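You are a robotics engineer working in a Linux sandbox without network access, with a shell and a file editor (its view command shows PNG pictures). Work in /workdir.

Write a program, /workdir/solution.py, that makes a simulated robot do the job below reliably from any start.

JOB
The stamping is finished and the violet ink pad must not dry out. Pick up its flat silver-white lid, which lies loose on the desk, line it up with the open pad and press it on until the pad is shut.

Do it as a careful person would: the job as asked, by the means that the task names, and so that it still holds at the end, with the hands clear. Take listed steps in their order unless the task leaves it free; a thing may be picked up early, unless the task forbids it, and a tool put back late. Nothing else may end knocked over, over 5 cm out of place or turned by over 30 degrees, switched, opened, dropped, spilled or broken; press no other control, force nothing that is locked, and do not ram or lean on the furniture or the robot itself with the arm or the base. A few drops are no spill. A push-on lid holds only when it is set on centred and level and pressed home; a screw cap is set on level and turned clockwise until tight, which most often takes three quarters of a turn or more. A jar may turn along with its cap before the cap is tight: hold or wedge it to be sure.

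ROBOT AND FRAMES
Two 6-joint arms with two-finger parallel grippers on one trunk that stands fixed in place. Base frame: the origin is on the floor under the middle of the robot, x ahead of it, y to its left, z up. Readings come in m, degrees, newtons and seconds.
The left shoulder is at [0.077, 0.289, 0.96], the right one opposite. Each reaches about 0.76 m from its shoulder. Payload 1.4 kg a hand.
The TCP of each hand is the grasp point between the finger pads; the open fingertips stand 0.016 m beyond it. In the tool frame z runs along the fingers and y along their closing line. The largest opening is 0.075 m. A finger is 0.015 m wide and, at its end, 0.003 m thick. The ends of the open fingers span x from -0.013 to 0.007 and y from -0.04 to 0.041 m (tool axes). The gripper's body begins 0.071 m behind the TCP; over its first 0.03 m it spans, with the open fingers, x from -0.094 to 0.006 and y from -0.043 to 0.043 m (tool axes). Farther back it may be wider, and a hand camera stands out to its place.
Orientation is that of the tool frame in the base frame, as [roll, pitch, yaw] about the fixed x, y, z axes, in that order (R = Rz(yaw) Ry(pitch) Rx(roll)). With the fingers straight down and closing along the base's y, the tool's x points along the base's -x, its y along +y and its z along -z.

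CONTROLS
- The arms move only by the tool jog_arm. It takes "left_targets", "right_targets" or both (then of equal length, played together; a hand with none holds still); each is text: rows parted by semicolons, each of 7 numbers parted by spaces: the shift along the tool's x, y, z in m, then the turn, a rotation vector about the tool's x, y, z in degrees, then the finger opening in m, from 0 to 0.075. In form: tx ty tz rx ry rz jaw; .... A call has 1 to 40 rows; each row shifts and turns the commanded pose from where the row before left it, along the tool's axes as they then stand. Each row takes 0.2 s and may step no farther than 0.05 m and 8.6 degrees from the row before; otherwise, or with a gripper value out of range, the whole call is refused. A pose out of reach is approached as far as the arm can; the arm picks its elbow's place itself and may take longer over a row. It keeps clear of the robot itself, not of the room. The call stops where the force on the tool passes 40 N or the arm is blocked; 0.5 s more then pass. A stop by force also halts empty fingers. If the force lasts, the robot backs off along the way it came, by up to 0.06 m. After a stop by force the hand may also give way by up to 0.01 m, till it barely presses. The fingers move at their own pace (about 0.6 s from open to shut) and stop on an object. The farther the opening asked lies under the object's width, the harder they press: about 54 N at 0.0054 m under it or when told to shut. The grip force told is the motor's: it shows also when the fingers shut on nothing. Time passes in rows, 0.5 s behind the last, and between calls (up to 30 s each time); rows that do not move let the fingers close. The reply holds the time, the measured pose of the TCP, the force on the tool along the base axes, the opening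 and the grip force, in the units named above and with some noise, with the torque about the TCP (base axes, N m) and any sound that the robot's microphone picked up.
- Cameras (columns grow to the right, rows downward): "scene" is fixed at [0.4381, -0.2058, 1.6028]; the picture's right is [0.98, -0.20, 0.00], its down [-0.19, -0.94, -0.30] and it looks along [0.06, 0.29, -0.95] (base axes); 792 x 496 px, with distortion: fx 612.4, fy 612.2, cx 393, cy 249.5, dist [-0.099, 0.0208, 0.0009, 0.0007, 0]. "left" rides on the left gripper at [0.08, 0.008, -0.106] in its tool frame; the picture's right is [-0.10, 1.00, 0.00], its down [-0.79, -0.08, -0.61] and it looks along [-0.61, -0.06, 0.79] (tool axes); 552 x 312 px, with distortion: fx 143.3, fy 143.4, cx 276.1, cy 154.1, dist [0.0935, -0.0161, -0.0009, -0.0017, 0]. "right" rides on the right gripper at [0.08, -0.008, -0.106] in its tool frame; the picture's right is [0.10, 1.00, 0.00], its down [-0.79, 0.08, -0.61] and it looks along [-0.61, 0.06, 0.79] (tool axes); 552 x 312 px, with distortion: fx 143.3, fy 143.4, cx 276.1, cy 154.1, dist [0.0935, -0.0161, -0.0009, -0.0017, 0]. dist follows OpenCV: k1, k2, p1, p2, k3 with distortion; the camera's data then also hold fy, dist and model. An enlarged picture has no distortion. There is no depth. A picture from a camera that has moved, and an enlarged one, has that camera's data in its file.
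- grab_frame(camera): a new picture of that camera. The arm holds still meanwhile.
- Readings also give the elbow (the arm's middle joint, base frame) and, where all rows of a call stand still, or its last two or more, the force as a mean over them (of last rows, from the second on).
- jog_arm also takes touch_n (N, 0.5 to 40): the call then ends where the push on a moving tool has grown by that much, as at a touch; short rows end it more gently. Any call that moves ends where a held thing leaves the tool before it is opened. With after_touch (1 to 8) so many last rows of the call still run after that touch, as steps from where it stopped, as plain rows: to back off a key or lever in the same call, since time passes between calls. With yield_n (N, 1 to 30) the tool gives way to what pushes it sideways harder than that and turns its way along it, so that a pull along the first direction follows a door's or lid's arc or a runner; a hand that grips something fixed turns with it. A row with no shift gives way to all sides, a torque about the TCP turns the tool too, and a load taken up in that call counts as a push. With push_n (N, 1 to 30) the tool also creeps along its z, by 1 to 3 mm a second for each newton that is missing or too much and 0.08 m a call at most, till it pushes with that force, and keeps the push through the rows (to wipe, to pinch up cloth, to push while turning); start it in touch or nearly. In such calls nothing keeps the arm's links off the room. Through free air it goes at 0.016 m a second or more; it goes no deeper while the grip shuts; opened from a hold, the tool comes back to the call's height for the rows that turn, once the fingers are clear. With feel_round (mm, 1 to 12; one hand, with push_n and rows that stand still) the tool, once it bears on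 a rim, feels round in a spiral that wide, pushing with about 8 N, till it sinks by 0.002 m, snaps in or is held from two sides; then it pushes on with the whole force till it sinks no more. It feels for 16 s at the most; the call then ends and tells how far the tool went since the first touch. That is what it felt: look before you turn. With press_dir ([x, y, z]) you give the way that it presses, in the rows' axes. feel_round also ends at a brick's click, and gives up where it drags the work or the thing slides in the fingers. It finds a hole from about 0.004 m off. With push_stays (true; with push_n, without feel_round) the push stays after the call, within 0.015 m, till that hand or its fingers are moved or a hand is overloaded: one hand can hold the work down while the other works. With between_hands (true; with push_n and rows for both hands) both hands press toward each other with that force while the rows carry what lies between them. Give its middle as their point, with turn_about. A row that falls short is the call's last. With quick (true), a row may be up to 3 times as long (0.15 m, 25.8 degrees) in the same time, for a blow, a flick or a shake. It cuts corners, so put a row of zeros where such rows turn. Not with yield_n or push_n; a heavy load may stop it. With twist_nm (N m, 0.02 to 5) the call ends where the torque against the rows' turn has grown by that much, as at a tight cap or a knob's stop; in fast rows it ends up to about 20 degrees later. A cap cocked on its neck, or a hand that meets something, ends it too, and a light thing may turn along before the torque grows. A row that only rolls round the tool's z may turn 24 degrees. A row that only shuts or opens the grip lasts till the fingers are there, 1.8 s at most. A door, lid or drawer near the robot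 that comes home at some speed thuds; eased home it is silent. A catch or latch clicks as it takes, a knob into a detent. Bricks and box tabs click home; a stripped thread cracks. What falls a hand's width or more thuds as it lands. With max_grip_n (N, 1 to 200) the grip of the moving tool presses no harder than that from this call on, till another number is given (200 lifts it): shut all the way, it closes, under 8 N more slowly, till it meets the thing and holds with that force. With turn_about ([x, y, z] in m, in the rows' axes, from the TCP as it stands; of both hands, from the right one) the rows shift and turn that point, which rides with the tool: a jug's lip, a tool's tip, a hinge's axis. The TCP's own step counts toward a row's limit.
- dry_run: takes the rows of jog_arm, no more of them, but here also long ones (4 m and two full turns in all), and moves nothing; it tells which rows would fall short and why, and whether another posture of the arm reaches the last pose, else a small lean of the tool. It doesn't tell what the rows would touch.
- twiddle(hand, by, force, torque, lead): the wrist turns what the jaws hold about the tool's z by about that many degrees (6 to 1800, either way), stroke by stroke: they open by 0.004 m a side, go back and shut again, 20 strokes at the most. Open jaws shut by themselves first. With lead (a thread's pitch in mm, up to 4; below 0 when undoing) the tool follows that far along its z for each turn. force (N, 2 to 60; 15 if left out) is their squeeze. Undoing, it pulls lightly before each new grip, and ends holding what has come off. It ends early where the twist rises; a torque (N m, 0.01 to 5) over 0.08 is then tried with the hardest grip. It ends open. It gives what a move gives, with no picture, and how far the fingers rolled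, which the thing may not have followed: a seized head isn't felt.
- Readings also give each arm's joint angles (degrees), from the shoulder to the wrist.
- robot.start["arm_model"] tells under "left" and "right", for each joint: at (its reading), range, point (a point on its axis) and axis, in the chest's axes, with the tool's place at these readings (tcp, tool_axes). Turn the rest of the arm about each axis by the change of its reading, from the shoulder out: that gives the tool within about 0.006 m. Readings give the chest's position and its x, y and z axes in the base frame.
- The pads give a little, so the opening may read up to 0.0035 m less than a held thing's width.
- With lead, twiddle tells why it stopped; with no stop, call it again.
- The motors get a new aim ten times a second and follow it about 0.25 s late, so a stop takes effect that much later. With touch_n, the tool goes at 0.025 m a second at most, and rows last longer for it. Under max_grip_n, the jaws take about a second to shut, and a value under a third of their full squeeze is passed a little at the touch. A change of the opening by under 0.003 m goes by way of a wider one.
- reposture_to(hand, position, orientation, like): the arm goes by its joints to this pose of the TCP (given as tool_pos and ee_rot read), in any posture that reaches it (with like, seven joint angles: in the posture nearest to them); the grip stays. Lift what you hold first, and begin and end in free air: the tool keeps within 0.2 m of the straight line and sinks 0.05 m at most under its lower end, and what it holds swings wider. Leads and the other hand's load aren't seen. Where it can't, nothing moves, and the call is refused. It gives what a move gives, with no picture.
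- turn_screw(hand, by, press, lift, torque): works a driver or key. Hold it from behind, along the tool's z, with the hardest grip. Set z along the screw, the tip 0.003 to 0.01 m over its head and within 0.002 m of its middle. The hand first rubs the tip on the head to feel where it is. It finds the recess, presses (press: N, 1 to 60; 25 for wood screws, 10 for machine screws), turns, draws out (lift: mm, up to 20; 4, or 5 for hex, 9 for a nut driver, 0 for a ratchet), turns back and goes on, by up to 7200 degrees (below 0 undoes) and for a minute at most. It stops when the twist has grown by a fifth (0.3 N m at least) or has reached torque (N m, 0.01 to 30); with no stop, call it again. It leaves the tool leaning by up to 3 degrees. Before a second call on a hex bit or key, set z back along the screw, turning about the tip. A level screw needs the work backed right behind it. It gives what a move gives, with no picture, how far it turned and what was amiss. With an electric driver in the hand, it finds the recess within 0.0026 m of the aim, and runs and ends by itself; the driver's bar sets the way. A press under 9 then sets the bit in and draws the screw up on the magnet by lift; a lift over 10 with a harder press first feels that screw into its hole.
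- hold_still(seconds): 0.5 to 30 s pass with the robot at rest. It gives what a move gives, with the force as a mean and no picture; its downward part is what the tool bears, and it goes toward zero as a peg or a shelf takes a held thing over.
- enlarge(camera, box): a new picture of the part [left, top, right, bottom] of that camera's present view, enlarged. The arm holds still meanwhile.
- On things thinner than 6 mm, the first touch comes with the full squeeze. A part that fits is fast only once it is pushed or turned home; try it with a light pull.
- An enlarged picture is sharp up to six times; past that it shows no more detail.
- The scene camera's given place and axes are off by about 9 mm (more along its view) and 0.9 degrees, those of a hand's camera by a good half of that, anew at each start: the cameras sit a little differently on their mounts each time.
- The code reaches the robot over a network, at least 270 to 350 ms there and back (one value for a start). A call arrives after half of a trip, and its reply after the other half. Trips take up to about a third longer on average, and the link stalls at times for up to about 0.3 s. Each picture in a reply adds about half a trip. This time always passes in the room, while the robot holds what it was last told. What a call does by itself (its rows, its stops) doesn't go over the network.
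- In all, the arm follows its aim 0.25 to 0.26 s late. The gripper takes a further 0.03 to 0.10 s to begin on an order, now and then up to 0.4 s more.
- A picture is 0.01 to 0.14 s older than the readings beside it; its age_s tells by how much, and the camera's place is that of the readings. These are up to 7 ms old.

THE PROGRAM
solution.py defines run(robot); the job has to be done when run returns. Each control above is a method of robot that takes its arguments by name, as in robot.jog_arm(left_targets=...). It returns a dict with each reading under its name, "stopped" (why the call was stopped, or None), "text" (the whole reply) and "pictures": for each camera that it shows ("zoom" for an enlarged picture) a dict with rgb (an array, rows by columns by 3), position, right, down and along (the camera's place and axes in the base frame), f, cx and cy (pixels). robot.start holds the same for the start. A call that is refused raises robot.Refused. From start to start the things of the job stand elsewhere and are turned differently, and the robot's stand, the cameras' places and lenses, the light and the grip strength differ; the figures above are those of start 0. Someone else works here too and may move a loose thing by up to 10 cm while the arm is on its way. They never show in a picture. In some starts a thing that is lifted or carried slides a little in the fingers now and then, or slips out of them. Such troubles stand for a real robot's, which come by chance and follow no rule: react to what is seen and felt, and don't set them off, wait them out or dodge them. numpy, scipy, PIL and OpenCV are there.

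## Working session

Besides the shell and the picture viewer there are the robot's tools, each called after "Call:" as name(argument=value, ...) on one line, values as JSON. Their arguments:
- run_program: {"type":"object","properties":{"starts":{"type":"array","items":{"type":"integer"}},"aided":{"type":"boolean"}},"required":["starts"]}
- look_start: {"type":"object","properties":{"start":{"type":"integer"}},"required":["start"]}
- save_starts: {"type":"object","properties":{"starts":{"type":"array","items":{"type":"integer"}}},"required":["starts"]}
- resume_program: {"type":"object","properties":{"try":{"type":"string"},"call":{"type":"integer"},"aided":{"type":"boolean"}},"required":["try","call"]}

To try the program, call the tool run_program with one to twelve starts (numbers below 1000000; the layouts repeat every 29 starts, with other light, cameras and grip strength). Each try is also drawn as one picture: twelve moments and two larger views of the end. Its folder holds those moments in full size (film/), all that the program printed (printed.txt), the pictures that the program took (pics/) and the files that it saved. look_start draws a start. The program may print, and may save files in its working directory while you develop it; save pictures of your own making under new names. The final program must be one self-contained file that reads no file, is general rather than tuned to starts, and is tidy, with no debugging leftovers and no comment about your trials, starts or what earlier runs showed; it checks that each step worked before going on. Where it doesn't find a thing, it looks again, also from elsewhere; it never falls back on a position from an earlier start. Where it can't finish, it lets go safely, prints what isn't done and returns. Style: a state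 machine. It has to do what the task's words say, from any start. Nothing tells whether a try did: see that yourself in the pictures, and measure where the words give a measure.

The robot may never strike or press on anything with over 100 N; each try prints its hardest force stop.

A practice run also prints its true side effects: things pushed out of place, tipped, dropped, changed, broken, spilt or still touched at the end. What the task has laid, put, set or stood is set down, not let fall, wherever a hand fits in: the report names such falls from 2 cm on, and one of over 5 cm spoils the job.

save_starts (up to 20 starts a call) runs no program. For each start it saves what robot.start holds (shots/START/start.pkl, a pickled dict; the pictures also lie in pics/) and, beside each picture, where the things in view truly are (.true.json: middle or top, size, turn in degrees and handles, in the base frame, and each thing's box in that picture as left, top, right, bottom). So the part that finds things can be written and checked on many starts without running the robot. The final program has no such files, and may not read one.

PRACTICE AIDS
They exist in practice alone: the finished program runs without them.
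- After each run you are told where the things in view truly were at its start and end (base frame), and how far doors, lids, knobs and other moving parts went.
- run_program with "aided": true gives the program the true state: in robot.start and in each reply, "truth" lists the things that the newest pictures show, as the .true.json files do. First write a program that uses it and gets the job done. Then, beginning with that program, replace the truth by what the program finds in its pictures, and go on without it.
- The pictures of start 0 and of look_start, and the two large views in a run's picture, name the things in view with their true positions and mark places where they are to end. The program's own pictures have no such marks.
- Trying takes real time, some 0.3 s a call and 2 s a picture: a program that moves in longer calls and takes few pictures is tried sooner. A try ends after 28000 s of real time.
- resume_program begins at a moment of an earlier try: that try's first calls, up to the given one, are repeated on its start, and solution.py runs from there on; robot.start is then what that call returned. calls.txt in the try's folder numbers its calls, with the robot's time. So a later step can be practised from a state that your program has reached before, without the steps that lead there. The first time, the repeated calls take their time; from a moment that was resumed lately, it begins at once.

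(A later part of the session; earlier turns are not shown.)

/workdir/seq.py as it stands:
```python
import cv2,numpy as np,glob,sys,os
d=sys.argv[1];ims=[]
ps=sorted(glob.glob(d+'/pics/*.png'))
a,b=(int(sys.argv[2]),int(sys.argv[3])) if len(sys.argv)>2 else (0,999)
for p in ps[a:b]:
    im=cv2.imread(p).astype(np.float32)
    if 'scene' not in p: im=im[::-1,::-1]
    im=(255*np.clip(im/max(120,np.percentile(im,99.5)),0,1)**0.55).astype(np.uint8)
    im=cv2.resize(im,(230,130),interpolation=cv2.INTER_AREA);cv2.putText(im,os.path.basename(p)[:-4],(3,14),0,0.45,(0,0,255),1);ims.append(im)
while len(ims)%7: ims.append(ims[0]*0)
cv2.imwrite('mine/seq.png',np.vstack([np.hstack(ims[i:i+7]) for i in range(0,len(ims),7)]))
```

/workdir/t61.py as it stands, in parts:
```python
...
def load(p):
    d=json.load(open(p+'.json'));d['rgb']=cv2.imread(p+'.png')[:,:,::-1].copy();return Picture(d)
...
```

View /workdir/mine/seq.png

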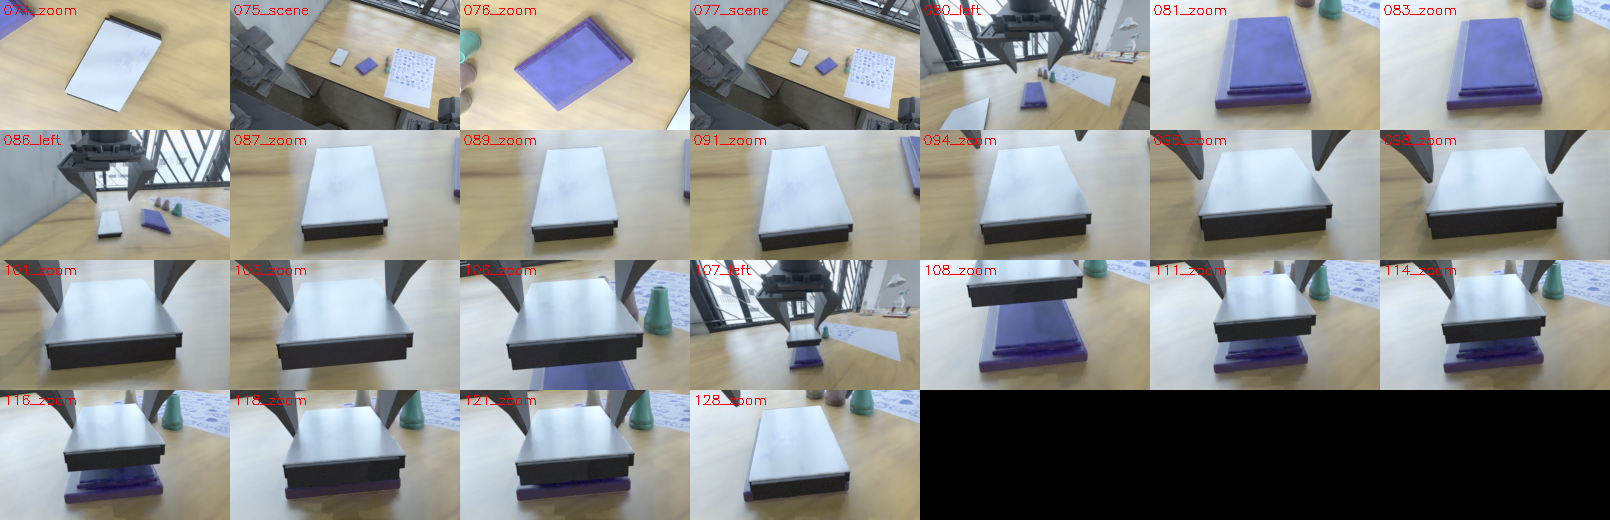

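```bash
cd /workdir && python3 seq.py runs/056_start228 14 30 && cp mine/seq.png mine/seq228.png && python3 seq.py runs/056_start236 16 40 && cp mine/seq.png mine/seq236.png; sed -n '/def carry/,/def seat/p;/def well_held/,/def park/p' solution.py
```

```text
    def carry(self):
        """Hold the lid over the pad and find the pad under it. If it isn't there, look from the sides."""
        if not self.well_held() or self.arm.room(self.pad @ inverse(self.held)) < 3 * DEG:
            return self.put_back
        views = choose_views(self.arm, self.pad, inverse(self.held), self.clutter)
        for view in views:
            self.fly(self.pad @ view)
            self.watch_lid()
            pad = search(past(self.arm.look, self.lid), PAD, self.pad, 0.18, self.pad_way)
            if pad:
                moved = distance(pad.pose, self.pad) > 0.03
                self.pad, self.pad_way = facing(pad.pose, self.pad[:3, 0]), pad.way
                if moved:
                    suits = worth(self.arm, self.pad, inverse(self.held), self.clutter) > 0
                    return self.carry if suits else self.put_back
                self.fly(self.pad @ views[0])
                return self.align
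        return self.put_back

    def align(self):
        """Measure the pad from close by, then hover low over it until the lid is in line."""
        for height in (0.035, 0.027, 0.027):
            pad = self.hover(shift(z=height), spread(8 * MM, 8 * MM, 0.6 * DEG, 2 * DEG))
            if pad is None:
                return self.carry
            self.pad = pad
        place = shift(y=self.aside) @ HOVER
        for _ in range(10):
            pad = self.hover(place, spread(0.8 * MM, 0.8 * MM, 0.3 * DEG, 0.5 * DEG))
            if pad is None or not self.well_held():
                return self.carry
            if (abs(offset(pad @ place, self.lid)) < np.array([2.0, 0.7, 3.0, 0.7, 0.6, 0.7]) * ROW_UNITS).all():
                break
        self.pad = pad
        return self.seat

    def seat(self):
    def well_held(self):
        """Whether the lid sits in the fingers as planned, near enough to set it on."""
        miss = offset(self.chosen.grip @ TIP, inverse(self.held) @ TIP)
        x, _, z = (inverse(self.held) @ TIP)[:3, 3]
        return 6 * MM < z < 10.3 * MM and -38 * MM < x < 5 * MM and np.linalg.norm(miss[3:]) < 8 * DEG

    def park(self, arms=None):
```

View /workdir/mine/seq228.png

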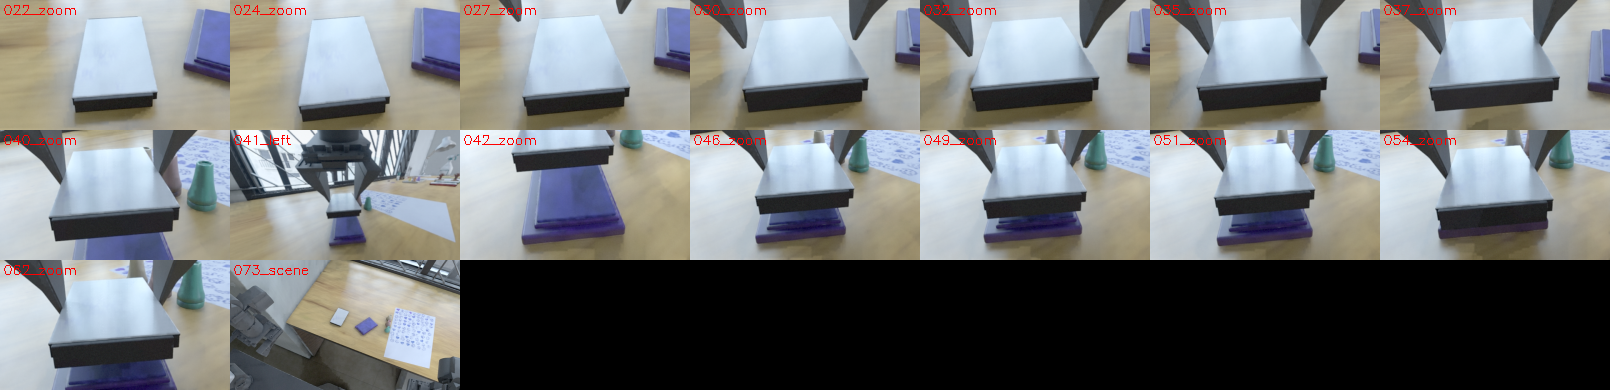

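View /workdir/mine/seq236.png

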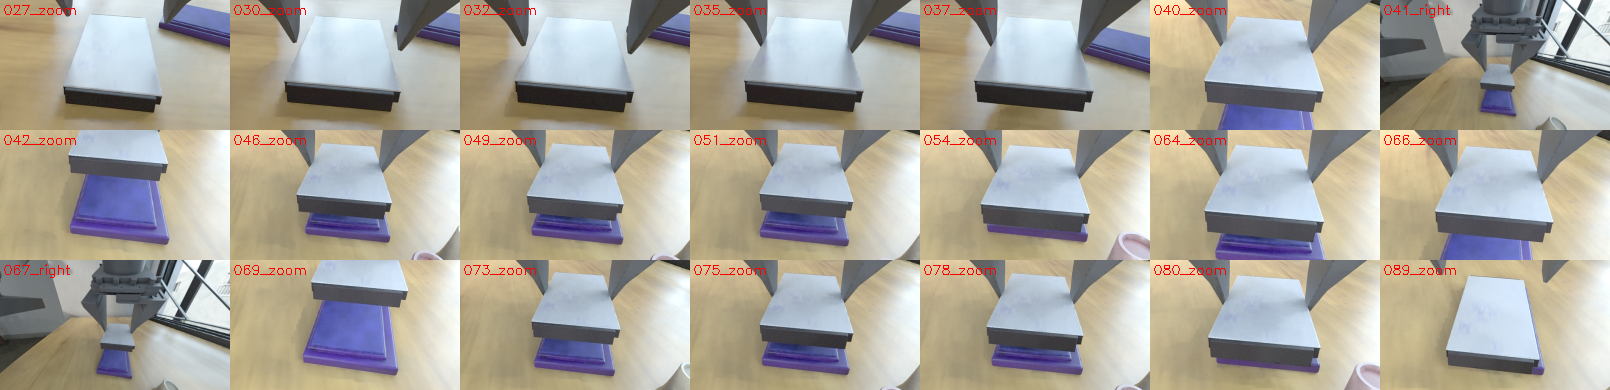

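```bash
cd /workdir && python3 - <<'E'
import cv2, json, numpy as np
d='runs/056_start228/pics/'
out=[]
for n in ('037','040','062'):
    j=json.load(open(d+n+'_zoom.json')); im=cv2.imread(d+n+'_zoom.png')
    print(n,{k:j[k] for k in j if k in('f','cx','cy','fx','box')}, im.shape)
    out.append(im)
cv2.imwrite('mine/cmp228.png',np.hstack(out))
E
sed -n '/def watch_lid/,/^def run/p' solution.py; sed -n '/    def look/,/def calibrate/p' solution.py; python3 seq.py runs/056_start232 0 60
```

```text
037 {'f': 533.1, 'cx': 267.0, 'cy': 248.1} (315, 552, 3)
040 {'f': 533.1, 'cx': 267.0, 'cy': 248.1} (315, 552, 3)
062 {'f': 533.1, 'cx': 267.0, 'cy': 248.1} (315, 552, 3)
    def watch_lid(self, others=()):
        """Measure the lid anew, held or lying. Gives the picture."""
        arm = self.arm
        if self.held is not None:
            if not self.holding():
                raise Upset("the lid is not in the hand")
            self.lid = arm.tool @ self.held
        self.lid, picture = self.watch(LID, self.lid, others)
        self.held = None if self.held is None else inverse(arm.tool) @ self.lid
        return picture


def run(robot):
    def look(self, points=None, border=12):
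        """A new picture, enlarged round the points if some are given."""
        if points is None:
            data = self.robot.grab_frame(camera=self.name)["pictures"][self.name]
        else:
            pixels, size = self.lens.project(points), np.array(self.lens.free.shape[::-1])
            low = np.clip(pixels.min(axis=0) - border, 0, size - 40)
            high = np.clip(pixels.max(axis=0) + border, low + 40, size)
            data = self.robot.enlarge(camera=self.name, box=[int(value) for value in (*low, *high)])["pictures"]["zoom"]
        picture = Picture(data)
        picture.pose = self.lens.pose
        return picture


def search(look, part, plane, reach, way=None, support=0.68):
    """The fit of a part that lies near the plane, within reach of its origin, or None. look takes the pictures."""
    def doubt(guess, sideways, yaw):
        depth = np.r_[unit(apply(inverse(guess), whole.pose[:3, 3])) * 12 * MM, 0, 0, 0]
        return spread(sideways, 2 * MM, 2 * DEG, yaw) + np.outer(depth, depth)

    whole = look()
    patches = whole.candidates(part, plane, reach)
    unturned = [pose(plane[:3, :3], patch[:3, 3]) for patch in patches[:1]]
    rough = [whole.locate(part, guess, doubt(guess, 10 * MM, 4 * DEG), way) for guess in [plane, *patches, *unturned]]
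    rough = [fit for fit in rough if whole.violet(fit.pose) == (part is PAD)]
    for guess, *_ in sorted(rough, key=lambda fit: -fit.score)[:3]:
        fit = look(part.corners(guess)).locate(part, guess, doubt(guess, 3 * MM, 3 * DEG), way)
        if fit.support > support and fit.count > 25:
            return fit
    return None


def past(look, lid):
    """A way to take pictures that leaves out what the lid hides, if its pose is given."""
    def covered(points=None):
        picture = look(points)
        if lid is not None:
            picture.cover(LID, lid, 3)
        return picture
    return covered


# ---------------------------------------------------------------- kinematics

JOINTS = [0, 1, 3, 4, 5, 6]


def rotation_about(point, axis, angle):
    rotation = turn(axis * angle)
    return pose(rotation, point - rotation @ point)


class Linkage:
    """One arm's joints: a turntable, three parallel hinges, and a wrist whose last two axes cross."""

    def __init__(self, start, side):
        model = start["arm_model"][side]
        chest = pose(np.transpose(start["chest axes"]), start["chest position"])
        self.limits = np.radians(model["range"])[JOINTS]
        self.zero = np.radians(model["at"])[JOINTS]
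        self.points = apply(chest, np.array(model["point"])[JOINTS])
        self.axes = unit(np.array(model["axis"])[JOINTS] @ chest[:3, :3].T)
        tool = chest @ pose(np.transpose(model["tool_axes"]), model["tcp"])
        self.tool = pose(Rotation.from_matrix(tool[:3, :3]).as_matrix(), tool[:3, 3])
        square = np.radians([0, 0, 90, 0, 90, 0])
        self.points, self.axes, self.tool = self.chain(square)
        self.zero = square
        self.wrist = self.points[5] + self.axes[5] * ((self.points[4] - self.points[5]) @ self.axes[5])

    def chain(self, angles):
        """The joints' points and axes and the tool's pose at these angles."""
        moved, points, axes = np.eye(4), [], []
        for point, axis, change in zip(self.points, self.axes, angles - self.zero):
            points.append(apply(moved, point))
            axes.append(moved[:3, :3] @ axis)
            moved = moved @ rotation_about(point, axis, change)
        return np.array(points), np.array(axes), moved @ self.tool

    def pose_at(self, angles):
        return self.chain(angles)[2]

    def angles_for(self, tool):
        """The elbow-up joint angles for a tool pose, and their least room to a limit (below 0: out of reach)."""
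        moved = tool @ inverse(self.tool)
        wrist = apply(moved, self.wrist) - self.points[0]
        bearing = np.arctan2(wrist[1], wrist[0])
        pitch, yaw, roll = Rotation.from_matrix(turn([0, 0, -bearing]) @ moved[:3, :3]).as_euler("YZX")
        pivots = np.r_[self.points[1:4], [self.wrist]] - self.points[0]
        shoulder, elbow, hinge, cross = (complex(z, x) for x, _, z in pivots)
        upper, fore = elbow - shoulder, hinge - elbow
        span = complex(wrist[2], np.hypot(wrist[0], wrist[1])) - (cross - hinge) * np.exp(1j * pitch) - shoulder
        cosine = (abs(span) ** 2 - abs(upper) ** 2 - abs(fore) ** 2) / (2 * abs(upper) * abs(fore))
        bend = np.arccos(np.clip(cosine, -1, 1))
        second = bend - np.angle(fore / upper)
        first = np.angle(span / (upper + fore * np.exp(1j * second)))
        signs = np.sign(self.axes[range(6), [2, 1, 1, 1, 2, 0]])
        angles = self.zero + signs * np.array([bearing, first, second, wrap(pitch - first - second), yaw, roll])
        straightness = bend if cosine < 1 else 1 - cosine
        return angles, min(*(angles - self.limits[:, 0]), *(self.limits[:, 1] - angles), straightness - 12 * DEG)


# ---------------------------------------------------------------- arm

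WIDE = 0.075
DOWN = np.array([0, 0, -1.0])
TIP = shift(7 * MM, 0, 16 * MM)
ROW_UNITS = np.array([MM, MM, MM, DEG, DEG, DEG])
SLACK = np.array([1.4, 0, 2.0, 1.5, 1.7, 1.4]) * DEG     # how far to turn each joint until it surely follows
BEARING = np.array([0, 1, 1, 1, 0, 0], bool)     # the joints that sag under the arm's weight
PLAY = 4 * MM       # about how far friction lets the hand stand above or below its aim
STIFFNESS = np.array([80, 80, 80, 10, 10, 10])    # of the joints, in N m per radian
STRAIGHT_ELBOW, EASY_ELBOW = 25 * DEG, 42 * DEG


def leaning(tilt, along=0.0, height=0.0):
    """The tool's pose with its fingers leaning toward x and their lowest corner at this place."""
    return pose(turn([0, np.pi - tilt, 0]), (along, 0, height)) @ inverse(TIP)


def rocked(tool, angle):
    """The tool's pose, turned about the fingertips so that it leans less by this angle."""
    return tool @ TIP @ pose(turn([0, angle, 0])) @ inverse(TIP)


class Upset(Exception):
    """A move was stopped, or a part is no longer where the hand had it."""


class Arm:
    """An arm with its hand and camera. It keeps track of the aim, which the soft joints trail."""

    def __init__(self, robot, side):
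        self.robot, self.side = robot, side
        self.linkage, self.camera = Linkage(robot.start, side), Camera(robot, side)
        self.snapped = self.calibrated = False
        self._read(robot.start)
        self.aim, self.opening = self.tool, WIDE
        self.trail, self.sense = np.zeros(6), np.array([-1, 1, 1, -1, -1, -1])
        self.mount = inverse(self.tool) @ self.camera.lens.pose

    def _read(self, reply):
        rotation = Rotation.from_euler("xyz", reply[self.side + "_ee_rot"], degrees=True)
        self.tool = pose(rotation.as_matrix(), reply[self.side + "_tool_pos"])
        self.gap = reply[self.side + "_finger_gap"]
        self.snapped |= "snap" in str(reply.get("heard"))

    def angles(self, tool):
        return self.linkage.angles_for(tool)[0]

    def room(self, tool):
        return self.linkage.angles_for(tool)[1]

    def inward(self, place):
        """The level direction from a place to the shoulder."""
        return unit((self.linkage.points[0] - place[:3, 3]) * [1, 1, 0])

    def drawn_in(self, tool, elbow=STRAIGHT_ELBOW, most=0.2):
        """The pose, drawn toward the shoulder until the elbow is bent this much: a straight arm steers badly."""
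        for _ in range(int(most / (0.5 * MM))):
            if self.angles(tool)[2] >= elbow:
                break
            tool = shift(*self.inward(tool) * 0.5 * MM) @ tool
        return tool

    def above(self, tool, height):
        return self.drawn_in(shift(z=height) @ tool, EASY_ELBOW, height / 2)

    def follow(self, aims, **options):
        """Lead the aim through these poses, a row each. What a row loses by rounding goes into the next."""
        for first in range(0, len(aims), 40):
            aim, rows = self.aim, []
            for target in aims[first:first + 40]:
                row = np.round(offset(aim, self.drawn_in(target)) / ROW_UNITS, 1)
                aim = aim @ step(row * ROW_UNITS)
                rows.append(" ".join(f"{value:.4f}" for value in (*row[:3] * MM, *row[3:], self.opening)))
            reply = self.robot.jog_arm(**{self.side + "_targets": ";".join(rows)}, **options)
            self._read(reply)
            self.aim = self.tool if reply["stopped"] else aim
            if reply["stopped"]:
                self._stay(reply)
                raise Upset(reply["stopped"])

    def _stay(self, reply):
        """Put the aim where the tool stands. A stop leaves it somewhere near, and no reading tells where."""
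        position, orientation, like = (reply[f"{self.side}_{name}"] for name in ("tool_pos", "ee_rot", "joint angles"))
        self._read(self.robot.reposture_to(hand=self.side, position=position, orientation=orientation, like=like))

    def move(self, *targets, pace=0.025):
        """Go through the targets on straight lines, by at most pace a row."""
        aims = [self.aim]
        for target in targets:
            start, way = aims[-1], offset(aims[-1], target)
            count = int(max(np.linalg.norm(way[:3]) / pace, np.linalg.norm(way[3:]) / (6 * DEG))) + 1
            aims += [start @ step(way * (i + 1) / count) for i in range(count)]
        self.follow(aims[1:])

    def swing(self, target):
        """Go to the target by turning all joints evenly."""
        start, end = self.angles(self.aim), self.angles(target)
        for count in range(1, 200):
            aims = [self.linkage.pose_at(angles) for angles in np.linspace(start, end, count + 1)]
            ways = np.array([offset(a, b) for a, b in zip(aims, aims[1:])])
            if np.linalg.norm(ways[:, :3], axis=1).max() < 0.03 and np.linalg.norm(ways[:, 3:], axis=1).max() < 6 * DEG:
                break
        self.move(*aims[1:], pace=0.04)

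    def settle(self, target, slope=DOWN):
        """Come down a slope on the target with the slack of all joints taken up, and learn how far they trail."""
        angles, above = (self.angles(self.drawn_in(shift(*slope * -back) @ target)) for back in (0, 0.024))
        halfway = (above + angles) / 2
        slack = np.maximum(SLACK - abs(halfway - above), 0)
        reverse = np.where(self.sense * (angles - above) < -0.2 * DEG, -1, 1)
        self.sense, self.trail = self.sense * reverse, self.trail * np.where(BEARING, 1, reverse)
        aside = above - self.sense * slack
        way = [above, aside, *np.linspace(aside, halfway, 4), *np.linspace(halfway, angles, 5)[1:]]
        self.move(*(self.linkage.pose_at(stage + self.trail) for stage in way))
        self.trail = np.clip(self.trail + 0.6 * (angles - self.angles(self.tool)), -2 * DEG, 2 * DEG)

    def press(self, direction, force, rocking):
        """Push with what the fingers hold, rock it about their tips by these angles, and ease off again.

        Each joint's aim leads by its share of the force, so that the push has no sideways part.
        """
        angles = self.angles(self.aim)
        points, axes, _ = self.linkage.chain(angles)
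        lead = np.cross(axes, (self.tool @ TIP)[:3, 3] - points) @ direction * force / STIFFNESS
        ramp = np.linspace(angles, angles + lead, 8)
        full = [self.angles(self.drawn_in(rocked(self.aim, angle))) + lead for angle in rocking]
        self.move(*(self.linkage.pose_at(stage) for stage in (*ramp[1:], *full, *ramp[::-1])))

    def rise(self, height):
        """Go up by about this much. If the tool stays behind, the aim goes on by what is missing."""
        goal = self.tool[2, 3] + height
        self.move(self.above(self.aim, goal + 2 * PLAY - self.aim[2, 3]), pace=0.008)
        if self.tool[2, 3] < goal - PLAY:
            self.move(self.above(self.aim, goal - self.tool[2, 3]), pace=0.008)

    def set_fingers(self, opening, **options):
        """Open or shut the fingers after a descent. The aim eases up meanwhile, or the hand would sink on."""
        self.opening = opening
        self.follow([shift(z=PLAY) @ self.aim] * 3, **options)

    def look(self, points=None):
        """A picture from the hand's camera, without the fingers, enlarged round the points if some are given."""
        self.camera.lens.pose = self.tool @ self.mount
        picture = self.camera.look(points)
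        picture.cover(Fingers(self.gap), self.tool, 5)
        return picture

    def calibrate(self):
```

View /workdir/mine/cmp228.png

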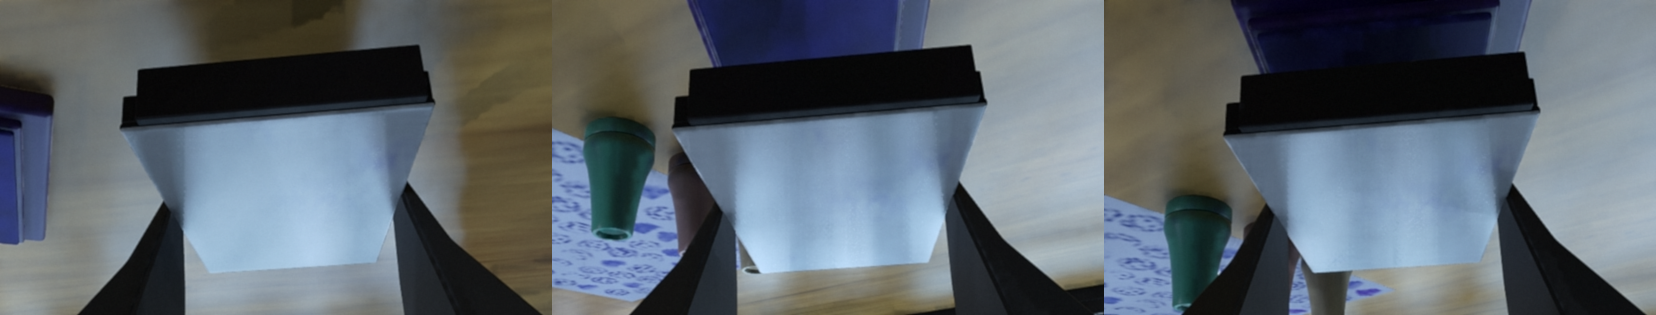

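View /workdir/mine/seq.png

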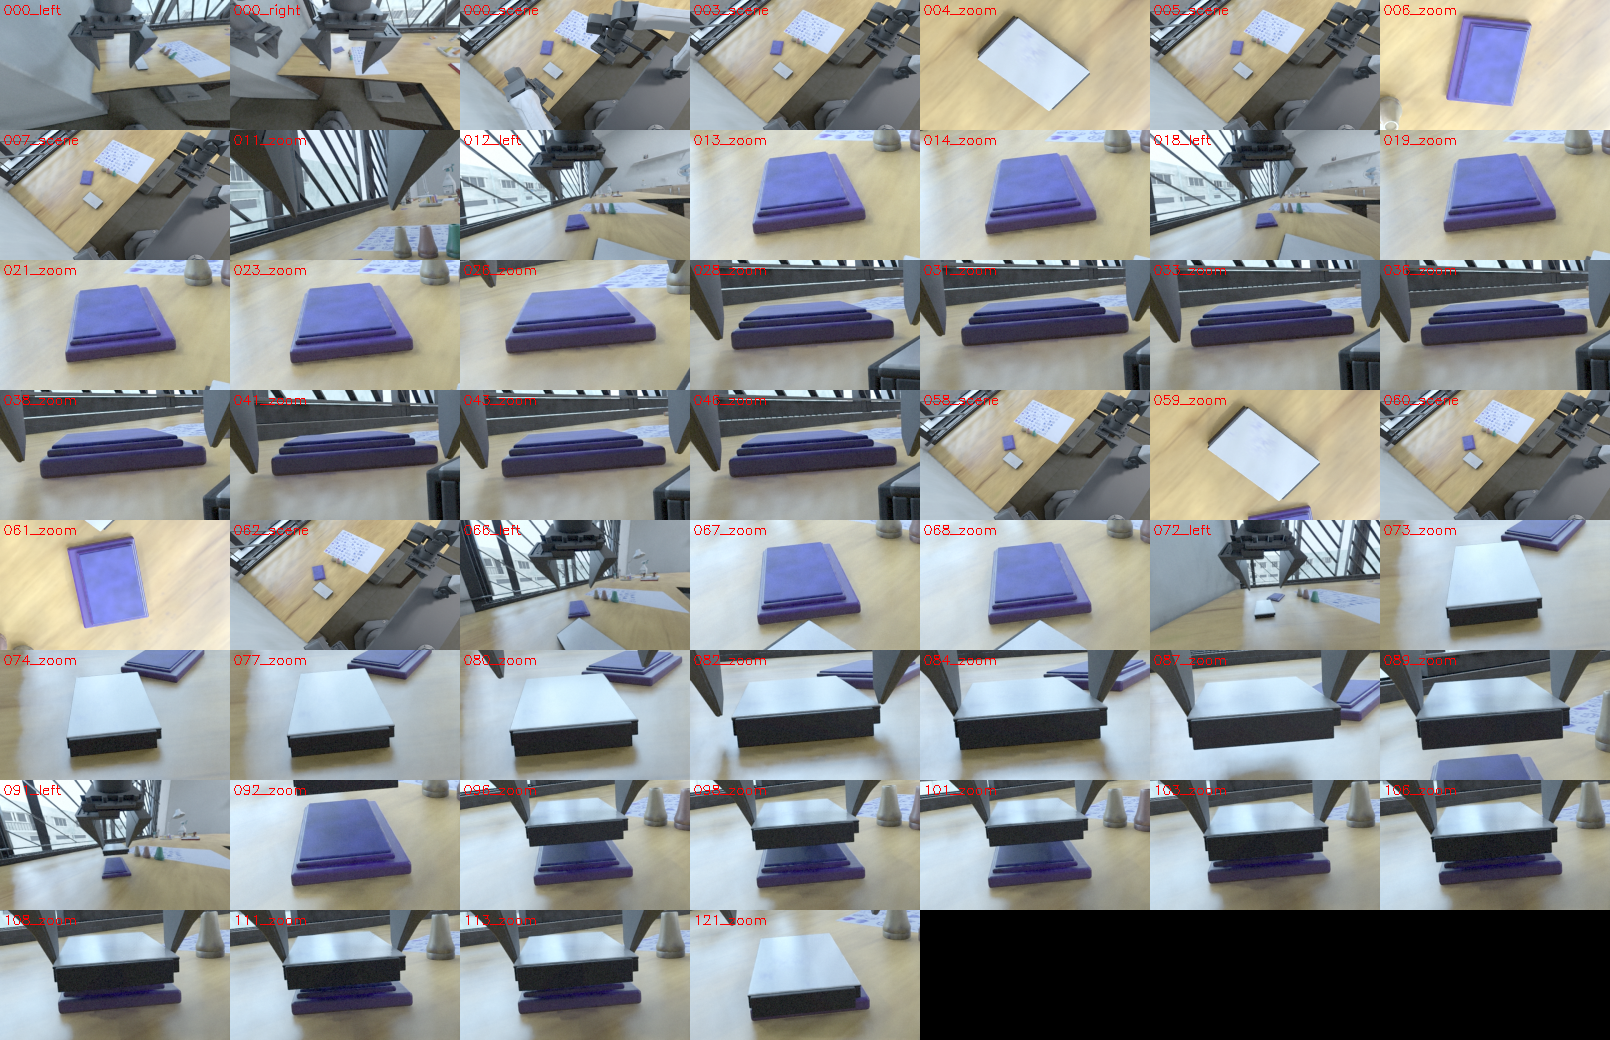

